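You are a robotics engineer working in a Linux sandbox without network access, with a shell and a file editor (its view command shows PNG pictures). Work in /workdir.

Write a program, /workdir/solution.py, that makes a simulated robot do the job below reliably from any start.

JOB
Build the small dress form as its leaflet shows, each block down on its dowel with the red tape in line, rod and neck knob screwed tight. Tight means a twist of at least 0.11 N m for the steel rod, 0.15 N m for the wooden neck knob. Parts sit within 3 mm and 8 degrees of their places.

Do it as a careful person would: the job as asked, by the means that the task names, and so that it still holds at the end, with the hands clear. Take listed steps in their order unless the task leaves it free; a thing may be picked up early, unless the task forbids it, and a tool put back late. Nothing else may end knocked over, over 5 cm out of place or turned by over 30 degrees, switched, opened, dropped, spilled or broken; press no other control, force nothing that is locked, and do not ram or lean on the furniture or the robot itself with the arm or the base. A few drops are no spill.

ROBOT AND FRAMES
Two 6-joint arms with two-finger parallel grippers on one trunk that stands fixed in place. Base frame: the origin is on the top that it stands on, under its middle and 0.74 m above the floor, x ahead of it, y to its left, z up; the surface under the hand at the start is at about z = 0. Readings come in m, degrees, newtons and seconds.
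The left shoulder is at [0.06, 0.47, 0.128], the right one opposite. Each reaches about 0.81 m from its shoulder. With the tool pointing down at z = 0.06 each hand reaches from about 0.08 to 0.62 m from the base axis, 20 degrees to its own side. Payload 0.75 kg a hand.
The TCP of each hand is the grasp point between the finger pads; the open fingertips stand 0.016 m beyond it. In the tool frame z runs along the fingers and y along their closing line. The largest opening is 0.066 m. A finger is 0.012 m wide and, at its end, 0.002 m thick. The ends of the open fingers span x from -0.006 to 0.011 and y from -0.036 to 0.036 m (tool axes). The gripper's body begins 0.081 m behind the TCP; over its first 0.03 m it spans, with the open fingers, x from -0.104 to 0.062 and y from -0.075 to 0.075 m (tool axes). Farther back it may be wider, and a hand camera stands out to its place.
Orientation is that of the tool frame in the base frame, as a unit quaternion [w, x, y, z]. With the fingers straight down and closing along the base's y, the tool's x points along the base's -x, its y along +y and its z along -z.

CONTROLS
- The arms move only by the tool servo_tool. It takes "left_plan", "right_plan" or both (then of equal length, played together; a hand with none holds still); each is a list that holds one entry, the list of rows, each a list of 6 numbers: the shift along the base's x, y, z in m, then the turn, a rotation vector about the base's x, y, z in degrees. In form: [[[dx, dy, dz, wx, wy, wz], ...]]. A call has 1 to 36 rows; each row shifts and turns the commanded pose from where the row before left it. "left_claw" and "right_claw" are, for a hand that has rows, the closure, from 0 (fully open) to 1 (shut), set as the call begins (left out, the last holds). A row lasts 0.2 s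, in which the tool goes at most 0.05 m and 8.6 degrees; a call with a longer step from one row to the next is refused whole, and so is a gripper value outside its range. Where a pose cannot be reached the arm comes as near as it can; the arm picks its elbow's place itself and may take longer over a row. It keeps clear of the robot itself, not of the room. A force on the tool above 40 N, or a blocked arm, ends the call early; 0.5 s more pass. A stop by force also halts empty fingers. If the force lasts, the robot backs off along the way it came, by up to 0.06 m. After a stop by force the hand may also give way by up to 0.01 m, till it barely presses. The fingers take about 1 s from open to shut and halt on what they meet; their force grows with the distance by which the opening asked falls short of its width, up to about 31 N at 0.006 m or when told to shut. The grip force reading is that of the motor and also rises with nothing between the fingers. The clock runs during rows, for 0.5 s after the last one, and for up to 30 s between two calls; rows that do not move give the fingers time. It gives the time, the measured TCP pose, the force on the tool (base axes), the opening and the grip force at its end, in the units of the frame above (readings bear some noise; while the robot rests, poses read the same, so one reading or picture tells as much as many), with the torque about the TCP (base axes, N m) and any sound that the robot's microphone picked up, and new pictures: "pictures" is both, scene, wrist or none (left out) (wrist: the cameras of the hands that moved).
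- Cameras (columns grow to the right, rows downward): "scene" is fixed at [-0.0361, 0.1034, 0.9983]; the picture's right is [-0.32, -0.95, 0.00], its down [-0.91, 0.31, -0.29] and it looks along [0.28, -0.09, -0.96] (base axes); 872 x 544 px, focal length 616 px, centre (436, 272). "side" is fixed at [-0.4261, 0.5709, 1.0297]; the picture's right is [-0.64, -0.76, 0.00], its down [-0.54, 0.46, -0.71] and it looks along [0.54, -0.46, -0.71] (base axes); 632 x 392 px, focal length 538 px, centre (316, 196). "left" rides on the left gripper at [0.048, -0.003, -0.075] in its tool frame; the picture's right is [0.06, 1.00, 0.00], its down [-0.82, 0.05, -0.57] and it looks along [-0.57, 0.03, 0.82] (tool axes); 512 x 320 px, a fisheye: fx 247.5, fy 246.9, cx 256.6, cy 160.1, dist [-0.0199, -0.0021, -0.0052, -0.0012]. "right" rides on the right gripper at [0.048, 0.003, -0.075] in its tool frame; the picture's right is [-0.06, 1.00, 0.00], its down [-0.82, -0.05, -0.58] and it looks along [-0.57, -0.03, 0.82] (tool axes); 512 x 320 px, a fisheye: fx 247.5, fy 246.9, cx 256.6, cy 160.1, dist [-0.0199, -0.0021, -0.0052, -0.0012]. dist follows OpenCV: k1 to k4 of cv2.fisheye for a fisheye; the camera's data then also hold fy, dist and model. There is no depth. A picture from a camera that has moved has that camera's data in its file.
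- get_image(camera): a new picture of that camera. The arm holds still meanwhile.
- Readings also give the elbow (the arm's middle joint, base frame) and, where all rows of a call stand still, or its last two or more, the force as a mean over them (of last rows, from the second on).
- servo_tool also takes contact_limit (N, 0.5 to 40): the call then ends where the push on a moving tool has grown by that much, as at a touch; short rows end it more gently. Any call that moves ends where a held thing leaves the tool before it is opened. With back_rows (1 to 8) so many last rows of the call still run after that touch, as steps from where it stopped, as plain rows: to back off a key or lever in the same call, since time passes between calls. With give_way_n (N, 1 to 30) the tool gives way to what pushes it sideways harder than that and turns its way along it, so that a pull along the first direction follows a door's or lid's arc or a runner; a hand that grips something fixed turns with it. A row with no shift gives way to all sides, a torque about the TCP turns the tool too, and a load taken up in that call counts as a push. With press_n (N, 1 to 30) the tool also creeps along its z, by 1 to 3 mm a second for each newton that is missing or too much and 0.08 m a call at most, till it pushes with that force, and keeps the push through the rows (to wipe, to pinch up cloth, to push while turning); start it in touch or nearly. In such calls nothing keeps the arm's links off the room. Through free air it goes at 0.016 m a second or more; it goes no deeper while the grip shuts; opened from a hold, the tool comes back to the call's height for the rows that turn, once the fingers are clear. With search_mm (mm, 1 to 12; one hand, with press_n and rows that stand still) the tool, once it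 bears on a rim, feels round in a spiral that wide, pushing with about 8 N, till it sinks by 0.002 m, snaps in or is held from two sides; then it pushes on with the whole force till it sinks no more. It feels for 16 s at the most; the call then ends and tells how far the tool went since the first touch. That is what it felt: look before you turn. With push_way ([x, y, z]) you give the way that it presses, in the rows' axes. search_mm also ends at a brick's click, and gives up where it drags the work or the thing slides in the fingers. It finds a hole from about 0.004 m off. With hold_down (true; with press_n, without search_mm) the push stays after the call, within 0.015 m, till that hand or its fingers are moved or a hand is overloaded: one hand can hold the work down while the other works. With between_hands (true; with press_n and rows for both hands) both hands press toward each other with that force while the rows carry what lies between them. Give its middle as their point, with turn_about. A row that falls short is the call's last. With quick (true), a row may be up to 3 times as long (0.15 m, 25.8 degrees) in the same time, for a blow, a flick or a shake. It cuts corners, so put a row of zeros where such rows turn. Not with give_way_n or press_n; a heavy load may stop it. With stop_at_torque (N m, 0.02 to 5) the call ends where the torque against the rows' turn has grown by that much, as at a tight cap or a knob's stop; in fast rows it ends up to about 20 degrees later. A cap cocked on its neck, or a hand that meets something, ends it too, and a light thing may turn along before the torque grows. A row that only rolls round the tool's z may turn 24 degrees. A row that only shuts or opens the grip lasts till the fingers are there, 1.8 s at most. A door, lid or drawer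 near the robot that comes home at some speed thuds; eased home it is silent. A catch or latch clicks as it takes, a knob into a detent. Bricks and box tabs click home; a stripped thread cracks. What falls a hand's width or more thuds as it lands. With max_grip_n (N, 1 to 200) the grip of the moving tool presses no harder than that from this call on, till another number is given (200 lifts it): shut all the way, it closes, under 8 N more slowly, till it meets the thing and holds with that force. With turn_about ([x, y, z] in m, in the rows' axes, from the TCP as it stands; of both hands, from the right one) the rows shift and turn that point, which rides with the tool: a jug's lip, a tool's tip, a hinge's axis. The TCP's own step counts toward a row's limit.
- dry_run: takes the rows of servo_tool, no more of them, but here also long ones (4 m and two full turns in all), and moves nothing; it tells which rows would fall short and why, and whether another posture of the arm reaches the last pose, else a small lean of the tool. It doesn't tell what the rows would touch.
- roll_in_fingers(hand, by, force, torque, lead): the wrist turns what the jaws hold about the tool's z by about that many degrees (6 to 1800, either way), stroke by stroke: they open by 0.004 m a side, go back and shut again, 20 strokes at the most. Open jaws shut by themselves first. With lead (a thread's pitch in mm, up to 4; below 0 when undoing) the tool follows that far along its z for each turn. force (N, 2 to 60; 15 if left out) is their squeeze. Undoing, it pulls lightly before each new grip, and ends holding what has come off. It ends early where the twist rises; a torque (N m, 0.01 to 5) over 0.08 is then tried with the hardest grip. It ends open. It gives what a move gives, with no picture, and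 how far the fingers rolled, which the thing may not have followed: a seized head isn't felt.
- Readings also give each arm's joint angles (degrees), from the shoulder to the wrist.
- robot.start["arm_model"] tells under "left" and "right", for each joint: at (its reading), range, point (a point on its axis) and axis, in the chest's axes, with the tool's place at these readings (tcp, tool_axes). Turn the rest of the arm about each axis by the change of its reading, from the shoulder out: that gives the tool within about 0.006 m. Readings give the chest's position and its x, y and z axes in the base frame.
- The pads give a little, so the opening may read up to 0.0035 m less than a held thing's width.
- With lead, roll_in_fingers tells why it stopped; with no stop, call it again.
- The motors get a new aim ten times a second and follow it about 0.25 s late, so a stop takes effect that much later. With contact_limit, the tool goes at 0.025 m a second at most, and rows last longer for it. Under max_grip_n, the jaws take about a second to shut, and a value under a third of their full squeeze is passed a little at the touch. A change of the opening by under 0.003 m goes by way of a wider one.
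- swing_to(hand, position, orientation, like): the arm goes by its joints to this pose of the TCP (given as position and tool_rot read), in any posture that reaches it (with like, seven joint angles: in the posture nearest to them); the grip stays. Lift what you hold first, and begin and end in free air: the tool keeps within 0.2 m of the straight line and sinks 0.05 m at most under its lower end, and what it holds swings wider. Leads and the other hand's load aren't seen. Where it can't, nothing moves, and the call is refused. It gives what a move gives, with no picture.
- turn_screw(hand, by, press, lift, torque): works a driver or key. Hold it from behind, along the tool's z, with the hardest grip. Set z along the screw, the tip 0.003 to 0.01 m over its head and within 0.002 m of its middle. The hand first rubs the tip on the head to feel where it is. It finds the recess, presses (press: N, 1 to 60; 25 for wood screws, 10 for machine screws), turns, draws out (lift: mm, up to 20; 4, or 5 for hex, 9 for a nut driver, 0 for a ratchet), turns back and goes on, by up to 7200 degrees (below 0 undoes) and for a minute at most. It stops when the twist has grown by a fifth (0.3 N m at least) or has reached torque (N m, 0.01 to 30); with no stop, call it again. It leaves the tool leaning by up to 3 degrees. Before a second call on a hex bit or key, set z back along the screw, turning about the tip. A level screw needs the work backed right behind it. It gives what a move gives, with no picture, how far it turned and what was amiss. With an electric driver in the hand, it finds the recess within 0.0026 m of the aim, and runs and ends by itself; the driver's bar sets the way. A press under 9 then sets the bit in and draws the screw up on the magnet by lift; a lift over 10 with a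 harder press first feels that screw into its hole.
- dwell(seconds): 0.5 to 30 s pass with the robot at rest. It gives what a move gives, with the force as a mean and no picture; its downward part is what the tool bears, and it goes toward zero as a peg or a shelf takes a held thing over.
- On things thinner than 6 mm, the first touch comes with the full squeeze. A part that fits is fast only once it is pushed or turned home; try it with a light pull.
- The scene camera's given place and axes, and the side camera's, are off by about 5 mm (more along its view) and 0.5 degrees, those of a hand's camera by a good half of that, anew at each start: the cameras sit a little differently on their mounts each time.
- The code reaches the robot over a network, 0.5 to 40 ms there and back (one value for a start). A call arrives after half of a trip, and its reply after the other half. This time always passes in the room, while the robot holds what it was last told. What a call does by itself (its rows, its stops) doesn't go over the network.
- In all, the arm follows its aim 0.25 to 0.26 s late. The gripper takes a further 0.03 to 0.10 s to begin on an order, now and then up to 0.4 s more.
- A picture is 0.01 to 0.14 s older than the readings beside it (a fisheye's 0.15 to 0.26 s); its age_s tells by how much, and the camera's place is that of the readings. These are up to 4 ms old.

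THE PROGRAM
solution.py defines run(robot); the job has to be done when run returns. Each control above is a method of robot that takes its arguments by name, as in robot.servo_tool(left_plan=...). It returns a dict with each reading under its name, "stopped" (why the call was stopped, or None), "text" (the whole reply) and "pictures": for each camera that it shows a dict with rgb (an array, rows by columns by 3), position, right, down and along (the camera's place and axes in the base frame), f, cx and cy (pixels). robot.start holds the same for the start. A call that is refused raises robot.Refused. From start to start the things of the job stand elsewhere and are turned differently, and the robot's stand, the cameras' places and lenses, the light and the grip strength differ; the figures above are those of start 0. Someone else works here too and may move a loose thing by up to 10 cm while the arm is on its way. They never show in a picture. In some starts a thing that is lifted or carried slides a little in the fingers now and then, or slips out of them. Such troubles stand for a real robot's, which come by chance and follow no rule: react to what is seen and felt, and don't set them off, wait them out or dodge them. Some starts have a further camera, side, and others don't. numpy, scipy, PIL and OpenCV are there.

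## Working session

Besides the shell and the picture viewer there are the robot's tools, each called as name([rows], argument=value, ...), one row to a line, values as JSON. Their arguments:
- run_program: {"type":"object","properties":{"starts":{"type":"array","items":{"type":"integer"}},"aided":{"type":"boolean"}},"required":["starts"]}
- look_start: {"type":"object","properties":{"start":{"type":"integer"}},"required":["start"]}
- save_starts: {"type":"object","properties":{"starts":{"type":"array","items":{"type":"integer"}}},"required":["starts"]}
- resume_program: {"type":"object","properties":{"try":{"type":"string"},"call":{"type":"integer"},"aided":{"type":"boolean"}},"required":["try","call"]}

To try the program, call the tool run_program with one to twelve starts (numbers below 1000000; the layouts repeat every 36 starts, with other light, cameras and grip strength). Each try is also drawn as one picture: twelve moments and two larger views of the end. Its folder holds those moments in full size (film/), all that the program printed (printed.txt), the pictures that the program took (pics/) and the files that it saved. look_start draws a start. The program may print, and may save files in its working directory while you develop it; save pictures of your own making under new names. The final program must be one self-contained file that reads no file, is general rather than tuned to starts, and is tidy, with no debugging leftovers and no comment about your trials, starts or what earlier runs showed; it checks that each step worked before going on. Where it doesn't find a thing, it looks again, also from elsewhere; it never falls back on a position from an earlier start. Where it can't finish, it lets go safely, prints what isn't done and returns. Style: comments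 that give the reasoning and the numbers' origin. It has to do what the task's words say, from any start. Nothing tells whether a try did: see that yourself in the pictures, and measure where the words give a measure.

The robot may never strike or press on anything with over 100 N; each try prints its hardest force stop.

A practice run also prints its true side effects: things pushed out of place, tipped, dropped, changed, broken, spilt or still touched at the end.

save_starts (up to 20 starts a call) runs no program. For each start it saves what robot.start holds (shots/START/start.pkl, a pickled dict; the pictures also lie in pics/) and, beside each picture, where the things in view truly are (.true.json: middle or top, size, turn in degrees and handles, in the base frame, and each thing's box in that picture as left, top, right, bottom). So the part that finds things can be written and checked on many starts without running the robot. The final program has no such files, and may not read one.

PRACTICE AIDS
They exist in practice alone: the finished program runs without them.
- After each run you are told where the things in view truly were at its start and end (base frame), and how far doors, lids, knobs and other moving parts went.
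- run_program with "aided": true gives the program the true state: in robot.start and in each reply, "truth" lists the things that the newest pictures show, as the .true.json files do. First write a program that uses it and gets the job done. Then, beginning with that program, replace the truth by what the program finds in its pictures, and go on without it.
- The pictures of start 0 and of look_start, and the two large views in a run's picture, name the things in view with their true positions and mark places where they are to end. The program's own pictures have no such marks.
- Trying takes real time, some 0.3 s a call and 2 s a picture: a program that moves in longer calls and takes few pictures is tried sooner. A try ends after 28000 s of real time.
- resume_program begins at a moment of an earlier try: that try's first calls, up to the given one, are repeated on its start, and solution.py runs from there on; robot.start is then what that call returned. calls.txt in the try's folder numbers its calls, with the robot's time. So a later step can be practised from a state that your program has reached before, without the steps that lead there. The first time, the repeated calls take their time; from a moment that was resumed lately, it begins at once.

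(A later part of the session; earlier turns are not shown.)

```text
truly, at the end (base frame, m): dress form foot middle [0.17, -0.136, 0.017], turned -93.0 degrees; turned wooden riser middle [0.169, -0.136, 0.063], turned 157.0 degrees; hip block middle [0.171, -0.137, 0.102], turned -112.0 degrees; high hip block middle [0.171, -0.137, 0.137], turned -112.0 degrees; waist block middle [0.17, -0.137, 0.17], turned -112.0 degrees; bust block middle [0.166, -0.135, 0.21], turned -112.0 degrees; shoulder block middle [0.168, -0.135, 0.248], turned -112.0 degrees; neck piece middle [0.169, -0.136, 0.276], turned -89.0 degrees; steel rod middle [0.17, -0.136, 0.159], turned -58.0 degrees; wooden neck knob middle [0.17, -0.136, 0.299], turned -145.0 degrees; folded blue t-shirt middle [0.455, -0.465, 0.63], turned -91.0 degrees; folded yellow t-shirt middle [0.445, -0.47, 0.651], turned -89.0 degrees; orange t-shirt middle [0.494, -0.493, 0.029], its own corners (two of the hem, then the upper outer ends) [[0.474, -0.541, 0.002], [0.479, -0.476, 0.001], [0.473, -0.408, 0.001], [0.531, -0.559, 0.001]], the middle of its top edge [0.508, -0.439, 0.022], 20% lying open; purple shorts middle [0.314, 0.484, 0.022], its own corners (two of the hem, then the upper outer ends) [[0.291, 0.428, 0.002], [0.297, 0.537, 0.001], [0.32, 0.531, 0.015], [0.342, 0.524, 0.001]], the middle of its top edge [0.299, 0.57, 0.024], 29% lying open; folded brown shorts middle [0.432, 0.181, 0.627], turned -91.0 degrees; folded teal shorts middle [0.435, 0.179, 0.643], turned -89.0 degrees
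The rod is tightened with 0.32 N m.
The neck knob is tightened with 0.24 N m.
The dress form is built.

start 1018: the program ran to its end; ended at 1493 s after 892 calls; force stops 0; side effects: none; picture: runs/033_start1018/film.png
truly, at the start (base frame, m): dress form foot middle [0.254, -0.004, 0.017], turned -4.0 degrees; turned wooden riser middle [0.089, -0.293, 0.016], turned 147.0 degrees; hip block middle [0.326, 0.195, 0.035], turned -84.0 degrees; high hip block middle [0.231, 0.28, 0.032], turned -83.0 degrees; waist block middle [0.105, 0.261, 0.03], turned 156.0 degrees; bust block middle [0.323, 0.317, 0.039], turned -94.0 degrees; shoulder block middle [0.201, 0.126, 0.029], turned 154.0 degrees; neck piece middle [0.261, -0.116, 0.009], turned -10.0 degrees; steel rod middle [0.311, -0.264, 0.149], turned 91.0 degrees; wooden neck knob middle [0.233, -0.282, 0.027], turned 105.0 degrees; dress form leaflet middle [0.475, 0.005, 0.133], turned -90.0 degrees; stem board middle [0.241, -0.214, 0.012], turned -90.0 degrees; block board middle [0.24, 0.255, 0.006], turned -90.0 degrees; green t-shirt middle [0.482, 0.354, 0.029], its own corners (two of the hem, then the upper outer ends) [[0.502, 0.402, 0.002], [0.497, 0.336, 0.001], [0.503, 0.268, 0.001], [0.445, 0.419, 0.001]], the middle of its top edge [0.468, 0.299, 0.022], 20% lying open; orange t-shirt middle [0.493, -0.343, 0.029], its own corners (two of the hem, then the upper outer ends) [[0.474, -0.391, 0.002], [0.479, -0.326, 0.001], [0.473, -0.258, 0.001], [0.531, -0.409, 0.001]], the middle of its top edge [0.508, -0.289, 0.022], 20% lying open
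truly, at the end (base frame, m): dress form foot middle [0.192, -0.072, 0.017], turned -20.0 degrees; turned wooden riser middle [0.192, -0.072, 0.063], turned 98.0 degrees; hip block middle [0.191, -0.072, 0.102], turned 50.0 degrees; high hip block middle [0.191, -0.072, 0.137], turned 48.0 degrees; waist block middle [0.193, -0.073, 0.17], turned 50.0 degrees; bust block middle [0.195, -0.075, 0.21], turned 49.0 degrees; shoulder block middle [0.193, -0.074, 0.248], turned 50.0 degrees; neck piece middle [0.192, -0.072, 0.276], turned -115.0 degrees; steel rod middle [0.192, -0.072, 0.159], turned -121.0 degrees; wooden neck knob middle [0.192, -0.072, 0.299], turned 20.0 degrees; green t-shirt middle [0.482, 0.354, 0.029], its own corners (two of the hem, then the upper outer ends) [[0.502, 0.402, 0.002], [0.497, 0.336, 0.001], [0.503, 0.268, 0.001], [0.445, 0.419, 0.001]], the middle of its top edge [0.468, 0.299, 0.022], 20% lying open; orange t-shirt middle [0.493, -0.343, 0.029], its own corners (two of the hem, then the upper outer ends) [[0.474, -0.391, 0.002], [0.479, -0.326, 0.001], [0.473, -0.258, 0.001], [0.531, -0.409, 0.001]], the middle of its top edge [0.508, -0.289, 0.022], 20% lying open; purple shorts middle [0.314, 0.634, 0.022], its own corners (two of the hem, then the upper outer ends) [[0.291, 0.578, 0.002], [0.297, 0.687, 0.001], [0.32, 0.681, 0.015], [0.342, 0.674, 0.001]], the middle of its top edge [0.299, 0.72, 0.024], 29% lying open
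The rod is tightened with 0.23 N m.
The neck knob is tightened with 0.26 N m.
The dress form is built.

start 1019: the program ran to its end; ended at 1371 s after 826 calls; force stops 0; side effects: none; picture: runs/033_start1019/film.png
truly, at the start (base frame, m): dress form foot middle [0.17, -0.008, 0.017], turned 60.0 degrees; turned wooden riser middle [0.323, -0.028, 0.016], turned -77.0 degrees; hip block middle [0.326, 0.195, 0.035], turned -84.0 degrees; high hip block middle [0.226, 0.223, 0.032], turned 130.0 degrees; waist block middle [0.323, 0.096, 0.022], turned -86.0 degrees; bust block middle [0.332, 0.405, 0.027], turned -169.0 degrees; shoulder block middle [0.075, 0.229, 0.019], turned -43.0 degrees; neck piece middle [0.103, -0.129, 0.009], turned -9.0 degrees; steel rod middle [0.31, -0.265, 0.149], turned 90.0 degrees; wooden neck knob middle [0.077, -0.19, 0.015], turned 27.0 degrees; dress form leaflet middle [0.475, 0.005, 0.133], turned -90.0 degrees; block board middle [0.24, 0.255, 0.006], turned -90.0 degrees; stem board middle [0.24, -0.215, 0.012], turned -90.0 degrees; green t-shirt middle [0.483, 0.354, 0.029], its own corners (two of the hem, then the upper outer ends) [[0.503, 0.402, 0.002], [0.497, 0.336, 0.001], [0.503, 0.268, 0.001], [0.445, 0.419, 0.001]], the middle of its top edge [0.468, 0.299, 0.022], 20% lying open; orange t-shirt middle [0.493, -0.344, 0.029], its own corners (two of the hem, then the upper outer ends) [[0.473, -0.392, 0.002], [0.479, -0.326, 0.001], [0.473, -0.258, 0.001], [0.531, -0.409, 0.001]], the middle of its top edge [0.508, -0.289, 0.022], 20% lying open; thread stand base middle [0.375, 0.005, 0.638], turned -90.0 degrees
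truly, at the end (base frame, m): dress form foot middle [0.173, -0.062, 0.017], turned 63.0 degrees; turned wooden riser middle [0.173, -0.062, 0.063], turned -177.0 degrees; hip block middle [0.174, -0.063, 0.102], turned -125.0 degrees; high hip block middle [0.174, -0.062, 0.137], turned -125.0 degrees; waist block middle [0.173, -0.061, 0.17], turned -126.0 degrees; bust block middle [0.17, -0.06, 0.21], turned -125.0 degrees; shoulder block middle [0.172, -0.061, 0.248], turned -126.0 degrees; neck piece middle [0.173, -0.062, 0.276], turned 43.0 degrees; steel rod middle [0.173, -0.062, 0.159], turned -12.0 degrees; wooden neck knob middle [0.173, -0.062, 0.299], turned 150.0 degrees; folded blue t-shirt middle [0.455, -0.316, 0.63], turned -91.0 degrees; folded yellow t-shirt middle [0.445, -0.32, 0.651], turned -89.0 degrees; orange t-shirt middle [0.493, -0.344, 0.029], its own corners (two of the hem, then the upper outer ends) [[0.473, -0.392, 0.002], [0.479, -0.326, 0.001], [0.473, -0.258, 0.001], [0.531, -0.409, 0.001]], the middle of its top edge [0.508, -0.289, 0.022], 20% lying open; green t-shirt middle [0.483, 0.354, 0.029], its own corners (two of the hem, then the upper outer ends) [[0.503, 0.402, 0.002], [0.497, 0.336, 0.001], [0.503, 0.268, 0.001], [0.445, 0.419, 0.001]], the middle of its top edge [0.468, 0.299, 0.022], 20% lying open; purple shorts middle [0.315, 0.634, 0.022], its own corners (two of the hem, then the upper outer ends) [[0.292, 0.578, 0.002], [0.297, 0.687, 0.001], [0.32, 0.681, 0.015], [0.342, 0.673, 0.001]], the middle of its top edge [0.299, 0.72, 0.024], 29% lying open; block board middle [0.24, 0.254, 0.006], turned -90.0 degrees
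The rod is tightened with 0.25 N m.
The neck knob is tightened with 0.22 N m.
The dress form is built.

start 1021: the program ran to its end; ended at 1401 s after 842 calls; force stops 0; side effects: none; picture: runs/033_start1021/film.png
truly, at the start (base frame, m): dress form foot middle [0.207, -0.127, 0.017], turned -101.0 degrees; turned wooden riser middle [0.34, -0.353, 0.028], turned -143.0 degrees; hip block middle [0.108, 0.052, 0.023], turned -178.0 degrees; high hip block middle [0.247, 0.206, 0.032], turned 137.0 degrees; waist block middle [0.205, 0.089, 0.034], turned -178.0 degrees; bust block middle [0.363, -0.079, 0.027], turned -91.0 degrees; shoulder block middle [0.289, 0.043, 0.031], turned -87.0 degrees; neck piece middle [0.212, -0.246, 0.009], turned 49.0 degrees; steel rod middle [0.36, -0.415, 0.149], turned 90.0 degrees; wooden neck knob middle [0.373, -0.255, 0.015], turned -171.0 degrees; block board middle [0.29, 0.105, 0.006], turned -90.0 degrees; stem board middle [0.29, -0.365, 0.012], turned -90.0 degrees; dress form leaflet middle [0.536, -0.119, 0.133], turned -90.0 degrees; green t-shirt middle [0.533, 0.204, 0.029], its own corners (two of the hem, then the upper outer ends) [[0.553, 0.252, 0.002], [0.547, 0.186, 0.001], [0.553, 0.118, 0.001], [0.495, 0.269, 0.001]], the middle of its top edge [0.518, 0.149, 0.022], 20% lying open; orange t-shirt middle [0.544, -0.493, 0.029], its own corners (two of the hem, then the upper outer ends) [[0.524, -0.541, 0.002], [0.529, -0.476, 0.001], [0.523, -0.408, 0.001], [0.581, -0.559, 0.001]], the middle of its top edge [0.558, -0.439, 0.022], 20% lying open; folded brown shorts middle [0.482, 0.181, 0.627], turned -91.0 degrees
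truly, at the end (base frame, m): dress form foot middle [0.206, -0.129, 0.017], turned -106.0 degrees; turned wooden riser middle [0.206, -0.129, 0.063], turned 56.0 degrees; hip block middle [0.208, -0.129, 0.102], turned -62.0 degrees; high hip block middle [0.208, -0.129, 0.137], turned -62.0 degrees; waist block middle [0.206, -0.129, 0.17], turned -63.0 degrees; bust block middle [0.203, -0.13, 0.21], turned -62.0 degrees; shoulder block middle [0.205, -0.13, 0.248], turned -62.0 degrees; neck piece middle [0.206, -0.129, 0.276], turned 93.0 degrees; steel rod middle [0.206, -0.129, 0.159], turned -5.0 degrees; wooden neck knob middle [0.206, -0.129, 0.299], turned -47.0 degrees; purple shorts middle [0.364, 0.484, 0.022], its own corners (two of the hem, then the upper outer ends) [[0.341, 0.428, 0.002], [0.347, 0.537, 0.001], [0.37, 0.531, 0.015], [0.392, 0.524, 0.001]], the middle of its top edge [0.349, 0.57, 0.024], 29% lying open; orange t-shirt middle [0.544, -0.493, 0.029], its own corners (two of the hem, then the upper outer ends) [[0.524, -0.541, 0.002], [0.529, -0.476, 0.001], [0.523, -0.408, 0.001], [0.581, -0.559, 0.001]], the middle of its top edge [0.558, -0.439, 0.022], 20% lying open; folded brown shorts middle [0.482, 0.181, 0.627], turned -91.0 degrees; stem board middle [0.29, -0.365, 0.012], turned -90.0 degrees; folded teal shorts middle [0.485, 0.179, 0.643], turned -89.0 degrees; green t-shirt middle [0.533, 0.204, 0.029], its own corners (two of the hem, then the upper outer ends) [[0.553, 0.252, 0.002], [0.547, 0.186, 0.001], [0.553, 0.118, 0.001], [0.495, 0.269, 0.001]], the middle of its top edge [0.518, 0.149, 0.022], 20% lying open
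The rod is tightened with 0.21 N m.
shoulder block, attempt 1: something is in the way of the left hand
The neck knob is tightened with 0.26 N m.
The dress form is built.

start 1022: the program ran to its end; ended at 1435 s after 915 calls; force stops 0; side effects: none; picture: runs/033_start1022/film.png
truly, at the start (base frame, m): dress form foot middle [0.29, -0.073, 0.017], turned 104.0 degrees; turned wooden riser middle [0.106, -0.184, 0.016], turned -161.0 degrees; hip block middle [0.293, 0.091, 0.035], turned -99.0 degrees; high hip block middle [0.318, 0.367, 0.026], turned 73.0 degrees; waist block middle [0.141, 0.136, 0.028], turned -9.0 degrees; bust block middle [0.374, 0.252, 0.039], turned -94.0 degrees; shoulder block middle [0.181, 0.239, 0.031], turned -12.0 degrees; neck piece middle [0.174, -0.22, 0.009], turned 53.0 degrees; steel rod middle [0.36, -0.315, 0.149], turned 90.0 degrees; wooden neck knob middle [0.17, -0.35, 0.015], turned 58.0 degrees; dress form leaflet middle [0.525, -0.045, 0.133], turned -90.0 degrees; stem board middle [0.29, -0.265, 0.012], turned -90.0 degrees; block board middle [0.29, 0.205, 0.006], turned -90.0 degrees; thread stand base middle [0.425, -0.045, 0.638], turned -90.0 degrees; orange t-shirt middle [0.544, -0.393, 0.029], its own corners (two of the hem, then the upper outer ends) [[0.524, -0.441, 0.002], [0.529, -0.376, 0.001], [0.523, -0.308, 0.001], [0.581, -0.459, 0.001]], the middle of its top edge [0.558, -0.339, 0.022], 20% lying open; green t-shirt middle [0.533, 0.304, 0.029], its own corners (two of the hem, then the upper outer ends) [[0.552, 0.352, 0.002], [0.547, 0.286, 0.001], [0.553, 0.218, 0.001], [0.495, 0.369, 0.001]], the middle of its top edge [0.518, 0.249, 0.022], 20% lying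 open
truly, at the end (base frame, m): dress form foot middle [0.27, -0.112, 0.017], turned 97.0 degrees; turned wooden riser middle [0.271, -0.112, 0.063], turned -34.0 degrees; hip block middle [0.269, -0.112, 0.102], turned 73.0 degrees; high hip block middle [0.27, -0.112, 0.137], turned 73.0 degrees; waist block middle [0.271, -0.112, 0.17], turned 72.0 degrees; bust block middle [0.274, -0.113, 0.21], turned 72.0 degrees; shoulder block middle [0.272, -0.113, 0.248], turned 72.0 degrees; neck piece middle [0.271, -0.112, 0.276], turned 63.0 degrees; steel rod middle [0.27, -0.112, 0.159], turned -127.0 degrees; wooden neck knob middle [0.27, -0.112, 0.299], turned 78.0 degrees; folded blue t-shirt middle [0.505, -0.365, 0.63], turned -91.0 degrees; folded yellow t-shirt middle [0.495, -0.369, 0.651], turned -89.0 degrees; folded brown shorts middle [0.482, 0.281, 0.627], turned -91.0 degrees; folded teal shorts middle [0.485, 0.279, 0.643], turned -89.0 degrees; purple shorts middle [0.364, 0.584, 0.022], its own corners (two of the hem, then the upper outer ends) [[0.341, 0.528, 0.002], [0.347, 0.637, 0.001], [0.37, 0.631, 0.015], [0.392, 0.624, 0.001]], the middle of its top edge [0.349, 0.67, 0.024], 29% lying open; orange t-shirt middle [0.544, -0.393, 0.029], its own corners (two of the hem, then the upper outer ends) [[0.524, -0.441, 0.002], [0.529, -0.376, 0.001], [0.523, -0.308, 0.001], [0.581, -0.459, 0.001]], the middle of its top edge [0.558, -0.339, 0.022], 20% lying open
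The rod is tightened with 0.27 N m.
The neck knob is tightened with 0.25 N m.
The dress form is built.

start 1029: the program ran to its end; ended at 1670 s after 772 calls; force stops 0; side effects: none; picture: runs/033_start1029/film.png
truly, at the start (base frame, m): dress form foot middle [0.168, 0.032, 0.017], turned 7.0 degrees; turned wooden riser middle [0.177, -0.266, 0.016], turned 121.0 degrees; hip block middle [0.315, 0.205, 0.035], turned -91.0 degrees; high hip block middle [0.231, 0.466, 0.02], turned 2.0 degrees; waist block middle [0.259, 0.342, 0.034], turned -104.0 degrees; bust block middle [0.125, 0.347, 0.039], turned 38.0 degrees; shoulder block middle [0.204, 0.188, 0.031], turned -69.0 degrees; neck piece middle [0.314, -0.01, 0.009], turned -2.0 degrees; steel rod middle [0.307, -0.19, 0.149], turned 99.0 degrees; wooden neck knob middle [0.293, -0.296, 0.015], turned 128.0 degrees; block board middle [0.24, 0.305, 0.006], turned -90.0 degrees; green t-shirt middle [0.483, 0.404, 0.029], its own corners (two of the hem, then the upper outer ends) [[0.503, 0.452, 0.002], [0.497, 0.386, 0.001], [0.503, 0.318, 0.001], [0.445, 0.469, 0.001]], the middle of its top edge [0.468, 0.349, 0.022], 20% lying open; orange t-shirt middle [0.493, -0.294, 0.029], its own corners (two of the hem, then the upper outer ends) [[0.473, -0.342, 0.002], [0.479, -0.276, 0.001], [0.473, -0.208, 0.001], [0.531, -0.359, 0.001]], the middle of its top edge [0.508, -0.239, 0.022], 20% lying open; dress form leaflet middle [0.475, 0.055, 0.133], turned -90.0 degrees
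truly, at the end (base frame, m): dress form foot middle [0.18, 0.063, 0.017], turned 8.0 degrees; turned wooden riser middle [0.18, 0.063, 0.063], turned -53.0 degrees; hip block middle [0.181, 0.062, 0.102], turned -119.0 degrees; high hip block middle [0.181, 0.062, 0.137], turned -120.0 degrees; waist block middle [0.179, 0.063, 0.171], turned -121.0 degrees; bust block middle [-0.019, 0.347, 0.027], turned -52.0 degrees; shoulder block middle [0.214, 0.19, 0.031], turned -72.0 degrees; neck piece middle [0.314, -0.01, 0.009], turned -2.0 degrees; steel rod middle [0.18, 0.063, 0.159], turned -59.0 degrees; wooden neck knob middle [0.293, -0.296, 0.015], turned 128.0 degrees; green t-shirt middle [0.483, 0.404, 0.029], its own corners (two of the hem, then the upper outer ends) [[0.503, 0.452, 0.002], [0.497, 0.386, 0.001], [0.503, 0.318, 0.001], [0.445, 0.469, 0.001]], the middle of its top edge [0.468, 0.349, 0.022], 20% lying open; orange t-shirt middle [0.493, -0.294, 0.029], its own corners (two of the hem, then the upper outer ends) [[0.473, -0.342, 0.002], [0.479, -0.276, 0.001], [0.473, -0.208, 0.001], [0.531, -0.359, 0.001]], the middle of its top edge [0.508, -0.239, 0.022], 20% lying open; purple shorts middle [0.315, 0.684, 0.022], its own corners (two of the hem, then the upper outer ends) [[0.292, 0.628, 0.002], [0.297, 0.737, 0.001], [0.32, 0.731, 0.015], [0.342, 0.723, 0.001]], the middle of its top edge [0.299, 0.77, 0.024], 29% lying open; block board middle [0.257, 0.305, 0.006], turned -93.0 degrees
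The rod is tightened with 0.24 N m.
bust block, attempt 1: the left arm stopped: out of reach
bust block, attempt 2: the left arm stopped: out of reach
bust block, attempt 3: the left arm stopped: out of reach
bust block, attempt 4: the left arm stopped: out of reach
bust block, attempt 5: the left arm stopped: out of reach
bust block, attempt 6: the left arm stopped: out of reach
bust block, attempt 7: the left arm stopped: out of reach
bust block, attempt 8: the left arm stopped: out of reach
bust block, attempt 9: the left arm stopped: out of reach
bust block, attempt 10: the left arm stopped: out of reach
bust block, attempt 11: the left arm stopped: out of reach
bust block, attempt 12: the left arm stopped: out of reach
bust block, attempt 13: the left arm stopped: out of reach
bust block, attempt 14: the left arm stopped: out of reach
bust block, attempt 15: the left arm stopped: out of reach
Not done: bust block, shoulder block, neck piece, neck knob (15 attempts at the bust block failed).
```

```bash
cd /workdir; ls; wc -l src/*.py solution.py; cat runs/033_start1012/printed.txt 2>/dev/null || ls runs | tail -30
```

```text
pics
runs
shots
solution.py
src
start0
tools
v
   151 src/a_geometry.py
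   222 src/b_camera.py
   268 src/c_arm.py
   136 src/d_parts.py
   137 src/e_sight.py
   248 src/e_spot.py
   138 src/f_plan.py
   433 src/g_bench.py
   518 src/h_build.py
  2231 solution.py
  4482 total
The rod is tightened with 0.24 N m.
riser, attempt 1: the riser is not where it was expected
hip block, attempt 1: the left arm stopped: stopped in row 24 (left hand): the held thing left the tool; the commanded pose is now the measured one
hip block, attempt 2: the fingers are 36 mm apart instead of 56 mm
shoulder block, attempt 1: the left arm stopped: stopped in row 32 (left hand): the held thing left the tool; the commanded pose is now the measured one
Not done: shoulder block, neck piece, neck knob (the shoulder block is nowhere to be seen).
```

```bash
cd /workdir; cat src/g_bench.py
```

```text
# --------------------------------------------------------------------------------- the bench

# Joint angles of the right arm; the left one mirrors them. All keep the hand over the standing rod
# (0.286 m) and under the shelf, also on the way from one to the next, so they are safe before
# anything has been found. They swing every joint widely, for the calibration, and show each spot
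# of the table five times or more.
PARKED = np.array([0, -32, 112, 0, 42, 0])
TOUR = np.array([
    (-25, -15, 94, 60, 96, 159), (-43, -30, 102, 64, 114, -12), (10, -32, 106, 58, 111, 15),
    (71, -40, 101, 1, 113, 17), (60, 5, 80, -65, 101, 70), (103, -27, 114, -50, 57, 63),
    (73, 28, 43, -68, 105, -45), (75, 14, 64, -61, 101, -158), (75, -40, 96, -35, 93, -77),
    (67, -40, 114, -37, 44, -82), (59, 10, 60, 32, 93, 60), (45, 22, 42, 32, 98, -5)])


def level(pose):
    return shift(*pose[:3, 3]) @ turn(Z, yaw_of(pose))


class Bench:
    """What the robot knows of its workplace, and its ways of looking, moving and carrying in it."""

    def __init__(self, robot):
        self.robot = robot
        left, right = self.arms = Arm(robot, 'left'), Arm(robot, 'right')
        left.other, right.other = right, left
        self.scene = Camera('scene', robot.start['pictures']['scene'])
        self.parts = leaflet_parts()
        self.mounted = {self.parts[0]: 0}  # the parts of the form so far and their heights in it
        self.boards, self.fixtures, self.area = [], [], None
        self.dice, self.whim = np.random.default_rng(0), 0

    def varied(self, costs):
        """After a setback, chance has a say in each choice, so that the same mistake is not repeated."""
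        return costs + self.dice.uniform(0, self.whim, np.shape(costs))

    # Looking

    def look(self, *cameras):
        """The pause is for the pictures' age, up to 0.26 s."""
        self.arms[0].call('dwell', seconds=0.5)
        balls = np.vstack([arm.balls(laden=False) for arm in self.arms])
        return [View(camera, self.robot.get_image(camera=camera.name)['pictures'][camera.name]['rgb'], balls)
                for camera in cameras]

    def tour(self, swing=0, around=None):
        """Pictures of the whole table, or the five that best show what is around a point.

        With a swing (degrees at the waist) they are taken from other places than before."""
        stations = [(arm, angles) for arm in self.arms
                    for angles in (TOUR + (swing, 0, 0, 0, 0, 0)) * JOINT_SIGNS[arm.hand]]
        if around is not None:
            spots = np.array([carry(inverse(arm.tool_at(angles) @ arm.camera.mount), around[None])[0]
                              for arm, angles in stations])
            stations = [stations[k] for k in np.sort(np.argsort(length(spots) - unit(spots)[:, Z])[:5])]
        views = []
        for arm, angles in stations:
            self.park(arm.other)
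            if not self.fixtures or self.room(arm, angles) > 0.02:
                self.go(arm, angles)
                views += self.look(arm.camera)
        for arm in self.arms:
            self.park(arm)
        return views + self.look(self.scene)

    def get_bearings(self):
        """Lifts the fingers straight up, since the rod may stand anywhere, and looks all round."""
        for arm in sorted(self.arms, key=lambda arm: -abs(arm.tool[Y, 3])):
            waist = arm.angles[0]
            arm.travel([arm.angles_for(shift(*arm.tool[:2, 3], 0.355) @ pointing(waist, 40) @ turn(Z, waist))])
            self.park(arm)
        views = self.tour()
        try:
            leaflet = find_leaflet(calibrate(views))
        except Trouble:
            views += self.tour(swing=-5)
            leaflet = find_leaflet(calibrate(views))
        # The trunk and the arms' bases; then the leaflet, the wall it leans on and the shelf above.
        fixtures = [Solid(shift(x, y), (2 * radius, 2 * radius, 2 * height), radius)
                    for (x, y, _), sizes in [((0, 0, 0), ((0.055, 0.12), (0.035, 1)))]
                    + [(arm.shoulder, ((0.11, 0.02), (0.07, 0.05), (0.048, 0.17))) for arm in self.arms]
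                    for radius, height in sizes]
        fixtures += [Solid(shift(-0.085, arm.shoulder[Y]), (0.12, 0.12, 0.1)) for arm in self.arms]
        fixtures += [Solid(shift(leaflet) @ turn(Y, LEAFLET_LEAN) @ shift(0.1), (0.2, 2, 0.612)),
                     Solid(shift(leaflet + 0.4), (0.4, 2, 2)), Solid(shift(leaflet + 0.11, 0, 0.68), (0.4, 2, 0.2))]
        self.area = (TABLE_GRID[..., X] < leaflet) & (beside(TABLE_GRID, fixtures) > 0.005)
        plane = top_view(views, BOARD_HEIGHT)
        self.boards = find_boards(plane, self.area)
        # The robot itself refuses to go within these balls round its arms' bases (as dry_run shows).
        keep_out = [Ball((*arm.shoulder[:2], 0.05), 0.128) for arm in self.arms]
        self.fixtures = fixtures + keep_out + find_clothes(plane, self.boards)
        self.survey(views, self.area)
        if self.known() != self.parts:  # a part that is not known could be knocked over
            self.survey(self.tour(swing=5), self.area)

    def survey(self, views, area):
        """Checks that the loose parts in view are still where they were, and finds the others."""
        def check_all():
            for part in self.known(*self.mounted):
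                chosen = best_views(views, part.middle, 9)
                if len(chosen) > 3:
                    self.refit(part, chosen)

        check_all()
        # Few pictures overlap behind the shoulders; false leads from there must not crowd out true ones.
        ahead = TABLE_GRID[..., X] > 0.01
        for strip in (area & ahead, area & ~ahead):
            if strip.any() and self.known() != self.parts:
                find_parts(self.parts, views, strip, self.boards)
        check_all()

    def find(self, part):
        """Looks for a lost part where it was last, since it is seldom over 10 cm away, then all over."""
        if part.pose is None and part.last_place is not None:
            nearby = length((TABLE_GRID - part.last_place)[..., :2]) < 0.17
            self.survey(self.tour(around=part.last_place * (1, 1, 0)), self.area & nearby)
        for swing in (0, -5):
            if part.pose is None:
                self.survey(self.tour(swing), self.area)
        if part.pose is None:
            raise Hopeless(f'the {part.name} is nowhere to be seen')

    def known(self, *left_out):
        return [part for part in self.parts if part.pose is not None and part not in left_out]

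    def refit(self, part, views, doubt=(0.003, 0.003, 0.002)):
        """Refines a resting part's pose; where the pictures do not show it there, it counts as lost."""
        shape, others = part.shape, self.known(part)
        spin = 4 * shape.is_block
        # On a board's edge one side of it would be up by the board's height; with less it stands flat.
        flat = np.radians(lean_of(part.pose)) * 2 * shape.radius < 0.65 * BOARD_HEIGHT
        for lean in (0, 8) if flat else (8,):
            guess = part.pose if lean else level(part.pose)
            pose, score = fit(shape, guess, views, (*doubt, lean, lean, lean or spin), others)
            print('      refit', part.name, round(score, 2), between(part.pose, pose) * MM)  #DEV
            if score > POOR_FIT:
                part.pose = pose
                return
        part.lose()

    def review(self, part, views, **options):
        self.refit(part, views, **options)
        if part.pose is None:
            raise Trouble(f'the {part.name} is not where it was expected')

    def watch(self, arm, point, earlier):
        """A picture of the point from low down, near, and from another side than the earlier views."""
        heading, tilt, distance = (grid.ravel() for grid in np.meshgrid(
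            np.arange(0, 360, 12), (0, 15, 30, 42), (0.17, 0.21, 0.26, 0.33)))
        mount = arm.camera.mount
        tools = shift(*point) @ pointing(heading, tilt) @ shift(*-(mount[:3, 3] + distance[:, None] * mount[:3, Z]).T)
        able = joint_room(arm.angles_for(tools)) > 3
        angles, sights = arm.angles_for(tools[able]), (tools[able] @ mount)[:, :3, 3] - point
        beams = np.pad(point + np.linspace(0.06 * unit(sights), sights, 8, axis=1), ((0, 0), (0, 0), (0, 1)))
        clear = np.minimum(gap(beams, self.solids()), gap_between(beams, arm.other.balls()))
        merit = 60 * clear.clip(None, 0.02) - 4 * distance[able] + tilt[able] / 100
        merit += self.dice.uniform(0, 0.1, len(merit))
        if earlier:
            merit += 0.8 * np.min([np.abs(np.cross(unit(sights), unit(view.eye - point))[:, Z]) for view in earlier], 0)
        merit[self.room(arm, angles) < 0.022] = -np.inf
        if merit.max(initial=-np.inf) == -np.inf:
            raise Trouble(f'the {arm.hand} hand has no room to look from')
        self.go(arm, angles[merit.argmax()])
        return self.look(arm.camera)

    def inspect(self, arm, point):
        """Two close pictures from different sides."""
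        self.park(arm.other)
        views = self.watch(arm, point, [])
        return views + self.watch(arm, point, views)

    def held(self):
        return [arm.held.at(arm.tool @ arm.hold) for arm in self.arms if arm.held]

    def measure_hold(self, arm, views):
        """Finds how the part sits in the fingers, if the views show it. Where it has slid, it has
        mostly swung between the pads; the longer it is, the closer the guesses have to be."""
        part, expected = arm.held, arm.tool @ arm.hold
        swings = np.arange(-39, 40, 3) if part.shape.is_long else [0, -10, 10, -22, 22, -38, 38]
        fits = [fit(part.shape, pose, views, [0.003] * 3 + [4] * 3, self.known(part))
                for pose in arm.tool @ turn(Y, swings) @ arm.hold]
        pose, score = max(fits, key=lambda found: found[1] - 0.003 * length(between(expected, found[0])[3:]))
        print('      own', part.name, round(score, 2), between(expected, pose) * MM)  #DEV
        if score > FAIR_FIT:
            arm.hold = inverse(arm.tool) @ pose

    # Moving

    def solids(self, *left_out):
        return [TABLE] + self.boards + self.obstacles(*left_out)

    def obstacles(self, *left_out):
        return self.fixtures + [solid for part in self.known(*left_out) for solid in part.solids()]

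    def room(self, arm, angles):
        balls = arm.balls(angles)
        return np.minimum(gap(balls, self.solids()), gap_between(balls, arm.other.balls()) - 0.01)

    def go(self, arm, angles):
        """To these joint angles; where the straight way is not free, by preference over the top."""
        if not self.fixtures:
            return arm.travel([angles])
        ends = arm.tool_at(np.array([arm.angles, angles]))
        lifts = np.maximum(ends[:, Z, 3].min() + np.arange(0.03, 0.36, 0.04)[:, None] - ends[:, Z, 3], 0.02)
        inward = shift(*-0.07 * unit(ends[:, :2, 3] - arm.shoulder[:2]).T)  # where the arm reaches higher
        raised, drawn_in = arm.angles_for(shift(z=lifts) @ np.array([ends, inward @ ends])[:, None])
        raised = np.where(joint_room(raised)[..., None] > 0, raised, drawn_in)
        detours = [pair[joint_room(pair) > 0] for pair in raised]
        arm.travel(find_route(arm.angles, angles, detours, lambda path: self.room(arm, path), self.dice))

    def park(self, arm):
        if np.abs(arm.angles - PARKED).max() > 10:
            self.go(arm, PARKED)

    def move(self, arm, tool):
        self.park(arm.other)
        angles = arm.angles_for(tool)
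        if joint_room(angles) < -3 or self.room(arm, angles) < -0.005:
            raise Trouble(f'the {arm.hand} arm cannot reach there')
        self.go(arm, angles)

    def backed_off(self, arm, part, tool, share=1):
        """The tool drawn back from the part along its fingers, as far as the arm can and has room."""
        tools = tool @ shift(z=-np.linspace(0, share * back_off_for(tool), 11))
        angles = arm.angles_for(tools)
        spare = gap(arm.balls(angles), self.obstacles(part, *self.mounted))
        able = (joint_room(angles) > 0) & (spare > min(spare[0] - 0.002, 0.003))
        return tools[np.cumprod(able[1:]).sum()]

    # Carrying

    def places(self, part):
        """Up to 20 roomy spots, well spread, where the part would stand flat on the table or a board."""
        spots = TABLE_GRID[::6, ::6][self.area[::6, ::6]]
        spots = spots[(spots[:, X] > 0.08) & (np.abs(spots[:, Y]) < 0.36)]
        rim = (part.shape.radius + 0.015) * turn(Z, np.arange(0, 360, 20))[:, :3, X]
        on_board = (beside(spots[:, None] + rim, self.boards) < 0).mean(1)
        spots[:, Z] = BOARD_HEIGHT * on_board
        spare = beside(spots + (0, 0, 0.005), self.obstacles(part)) - part.shape.radius
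        chosen = []
        for k in np.argsort(-spare.clip(None, 0.07) + self.dice.uniform(0, 0.02, len(spots))):
            if on_board[k] in (0, 1) and spare[k] > 0.015 and all(length(spots[k] - c) > 0.065 for c in chosen):
                chosen.append(spots[k])
        return shift(*np.reshape(chosen[:20], (-1, 3)).T)

    def pick(self, arm, part, grasp, width=None, opening=None):
        """Looks at the part once more from just before it, in case it was moved, and grips it.

        If the fingers do not meet what they should, they leave it as it is."""
        tool, opening, arm.width = part.pose @ grasp, opening or opening_for(part), width or part.width
        arm.grip(opening)
        self.move(arm, self.backed_off(arm, part, tool))
        self.review(part, self.look(arm.camera, self.scene))
        if length(between(tool, part.pose @ grasp) / ([0.01] * 3 + [15] * 3)) > 1:
            raise Trouble(f'the {part.name} is not quite where it was expected')
        tool = part.pose @ grasp
        before = self.backed_off(arm, part, tool, 0.6)
        arm.line(before)
        try:
            arm.line(tool, start=before)
            arm.settle(tool, within=0.001)
            arm.grip(0)
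            print('    gripped', part.name, arm.opening, arm.width, between(arm.tool, tool) * MM)  #DEV
            self.check_grip(arm)
        except Trouble:
            arm.grip(opening)
            arm.line(before)
            self.abandon(arm, part)
            raise
        arm.held, arm.hold, part.pose = part, inverse(arm.tool) @ part.pose, None

    def abandon(self, arm, part):
        """Takes the hand away from where the part was, which then has to be looked for anew."""
        self.park(arm)
        part.lose()

    def check_grip(self, arm):
        """The opening reads up to 3.5 mm low, and the pads may bear on a wider place than planned."""
        if not -0.005 < arm.opening - arm.width < 0.011:
            raise Trouble(f'the fingers are {arm.opening * 1000:.0f} mm apart instead of {arm.width * 1000:.0f} mm')

    def fits_through(self, arm, poses):
        """Whether the arm, with the hold that it has, can take the part through these poses."""
        angles = arm.angles_for(poses @ inverse(arm.hold))
        return (joint_room(angles).min() > -3
                and gap(arm.balls(angles, laden=False), self.solids(arm.held)).min() > -0.001)

    def steer(self, arm, pose, pace=0.012, start=None):
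        """Takes the held part straight to the pose, touching or not; returns how far above it ends."""
        arm.line(pose @ inverse(arm.hold), pace, False, None if start is None else start @ inverse(arm.hold))
        self.check_grip(arm)
        print('      steer', between(pose, arm.tool @ arm.hold) * MM, arm.force)  #DEV
        return (arm.tool @ arm.hold)[Z, 3] - pose[Z, 3]

    def let_go(self, arm):
        """Opens the fingers and draws them back."""
        part = arm.held
        arm.relax()
        part.pose, arm.held = arm.tool @ arm.hold, None
        arm.grip(opening_for(part))
        arm.line(self.backed_off(arm, part, arm.tool))

    def plumb(self, arm, pose):
        """Brings the held rod into line over the pose. It topples if let go with a lean of 8 degrees,
        and the hand's own camera may look right along it, so the other hand looks on from two sides."""
        for _ in range(4):
            views = self.look(arm.camera, self.scene)
            with contextlib.suppress(Trouble):
                while len(views) < 4:
                    views += self.watch(arm.other, (pose @ shift(z=ROD_BALANCE))[:3, 3], views[2:])
            self.park(arm.other)
            self.check_grip(arm)
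            self.measure_hold(arm, views)
            print('      plumb', self.versus(arm.held, arm.tool @ arm.hold))  #DEV
            self.snap(arm.held, arm.tool @ arm.hold, views)  #DEV
            if lean_of(inverse(pose) @ arm.tool @ arm.hold) < 3:
                return
            if not self.fits_through(arm, pose[None]):
                break
            self.move(arm, shift(z=LIFT) @ pose @ inverse(arm.hold))
        raise Trouble('the rod has slid too far in the fingers')

    def put_down(self, arm, pose):
        part, planned = arm.held, arm.hold
        self.move(arm, shift(z=LIFT) @ pose @ inverse(arm.hold))
        self.check_grip(arm)
        if part.shape.is_long:
            self.plumb(arm, pose)
        else:
            self.measure_hold(arm, self.look(arm.camera))
            if not self.fits_through(arm, pose[None]):
                arm.hold = planned  # a squat part that has swung rights itself on the table
        arm.settle(shift(z=0.01) @ pose @ inverse(arm.hold), within=0.002)
        self.steer(arm, shift(z=-0.003) @ pose, pace=0.005)
        self.let_go(arm)
        part.pose = shift(*part.pose[:2, 3] - pose[:2, 3]) @ pose
        if 5 < lean_of(pose) % 90 < 85:  # it has tipped one way or the other
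            return self.abandon(arm, part)
        self.refit(part, self.look(arm.camera, self.scene), doubt=(0.005, 0.005, 0.002))

    def put_aside(self, arm):
        """Puts the held part in a roomy place, as nearly upright as the hand can: if it still leans by
        less than some 40 degrees, it tips onto its underside by itself."""
        part, places = arm.held, self.places(arm.held)
        fingers = inverse(arm.hold)[:3, Z]
        for lean in range(0, 181, 10):
            leaning = nudge(np.eye(4), np.r_[0, 0, 0, lean * unit(np.cross(fingers, (0, 0, -1)))])
            leaning[:3, 3] = -leaning[:3, Z] * part.grip
            leaning[Z, 3] -= carry(leaning, part.shape.edges[:, 0])[:, Z].min()
            poses = (places[:, None] @ turn(Z, np.arange(0, 360, 20)) @ leaning).reshape(-1, 4, 4)
            strains = self.varied(strain(arm, in_and_up(poses @ inverse(arm.hold)), opening_for(part), self.solids()))
            if np.isfinite(strains).any():
                print('    aside', part.name, lean, poses[strains.argmin()][:3, 3] * 1e3)  #DEV
                return self.put_down(arm, poses[strains.argmin()])
        raise Trouble(f'there is no place to put the {part.name}')

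    def afloat(self, part):
        """The part's pose, raised if an error of the calibration has it sunk in the table or a board."""
        lowest = beside(carry(part.pose, part.shape.edges[:, 0]), [TABLE] + self.boards).min()
        return shift(z=np.clip(SINK - lowest, 0, 0.006)) @ part.pose

    def dislodge(self, part):
        """Moves a part that none of the regular grasps suits: by any grasp, or else by a push."""
        holds, widths, flaws = makeshift_grasps(part, self.dice)
        paths = in_and_up(self.afloat(part) @ holds)
        hands = list(itertools.product(self.arms, np.minimum(widths.max() + (0.014, 0.026), FULL_OPENING)))
        # The more the fingers point to the part's underside, the better the hand can stand it up.
        strains = holds[:, Z, Z] + flaws + [strain(arm, paths, opening, self.solids(part))
                                            + straddling_strain(part.shape, holds, opening) for arm, opening in hands]
        if np.isinf(strains.min()):
            return self.shove(part)
        hand, best = np.unravel_index(strains.argmin(), strains.shape)
        arm, opening = hands[hand]
        print('  dislodge', part.name, arm.hand, strains.min().round(2), widths[best], opening, straddling_strain(part.shape, holds[best], opening), lean_of(part.pose).round())  #DEV
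        self.pick(arm, part, holds[best], widths[best], opening)
        self.lift(arm)
        self.put_aside(arm)

    def shove(self, part, count=10000):
        """Pushes the part 45 or 70 mm, with the shut fingertips low on its side: if possible to where
        it can be gripped, else toward more room, but not against a board, which would slide along."""
        solids, skin = self.solids(part), carry(self.afloat(part), part.shape.edges[:, 0])
        spot = np.r_[part.middle[:2], skin[:, Z].min() + 0.009]
        pushes = np.vstack([far * turn(Z, np.arange(0, 360, 10))[:, :3, X] for far in (0.045, 0.07)])
        ends = shift(*pushes.T) @ self.afloat(part)
        outlook = (handling_strain(self.arms, part, ends, solids).min((1, 2, 3)).clip(None, 5)
                   + 100 * (length(pushes) - beside(spot + pushes, self.obstacles(part)))
                   + 20 * (gap(carry_balls(ends, part.shape.balls), self.boards) < -0.003))
        pushes, outlook = np.resize(pushes, (count, 3)), np.resize(outlook, count)
        touches = spot + unit(pushes) * ((skin - spot) @ unit(pushes).T).min(0)[:, None]
        heading, tilt, roll = self.dice.uniform(0, (360, 60, 360), (count, 3)).T
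        tools, back = pointing(heading, tilt) @ turn(Z, roll) @ shift(z=-FINGERTIP), -0.015 * unit(pushes)
        paths = np.stack([shift(*(touches + along + (0, 0, up)).T) @ tools for along, up in
                          ((back, 0.05), (back, 0), (pushes / 3, 0), (pushes, 0), (pushes + back, 0.05))], 1)
        strains = outlook + [strain(arm, paths, 0, solids) + strain(arm, paths[:, :2], 0, part.solids())
                             for arm in self.arms]
        if np.isinf(strains.min()):
            raise Trouble(f'no hand can get at the {part.name} where it is')
        arm, best = np.unravel_index(strains.argmin(), strains.shape)
        arm, path = self.arms[arm], paths[best]
        print('  shove', part.name, arm.hand, spot * 1e3, pushes[best] * 1e3, outlook[best].round(1), lean_of(path[0]).round())  #DEV
        arm.grip(0)
        self.move(arm, path[0])
        for start, tool in zip(path, path[1:]):
            arm.line(tool, pace=0.005, learn=False, start=start)
        arm.grip(FULL_OPENING)
        part.lose()

    def lift(self, arm):
        arm.line(shift(z=LIFT) @ arm.tool)
        self.check_grip(arm)

    def fetch(self, part, path, screwed=False):
        """Gets the part into a hand that can take it along the path, if need be by putting it down
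        and gripping it anew. Returns the arm and the path, turned as suits that arm if it is round."""
        for _ in range(7):
            self.find(part)
            solids = self.solids(part)
            here = self.varied(handling_strain(self.arms, part, self.afloat(part)[None], solids)[0])
            last = self.varied(fitting_strain(self.arms, part, path, solids, screwed))
            if np.isinf(last.min()):
                raise Trouble(f'no hand could take the {part.name} to its place')
            plan = plan_transfer(self.arms, part, here, last, self.places(part), solids)
            if plan is None:
                self.dislodge(part)
                continue
            arm, grasp, part.pose, stop, guise = plan
            print('  fetch', part.name, arm.hand, tilt_of(grasp).round(), part.pose[:3, 3] * 1e3, lean_of(part.pose).round(), None if stop is None else (stop[:3, 3] * 1e3, lean_of(stop).round()))  #DEV
            self.pick(arm, part, grasp)
            self.lift(arm)
            if stop is None:
                return arm, guises(part.shape, path)[:, guise]
            self.put_down(arm, stop)
        raise Trouble(f'the {part.name} could not be brought into a grasp that suits')
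```

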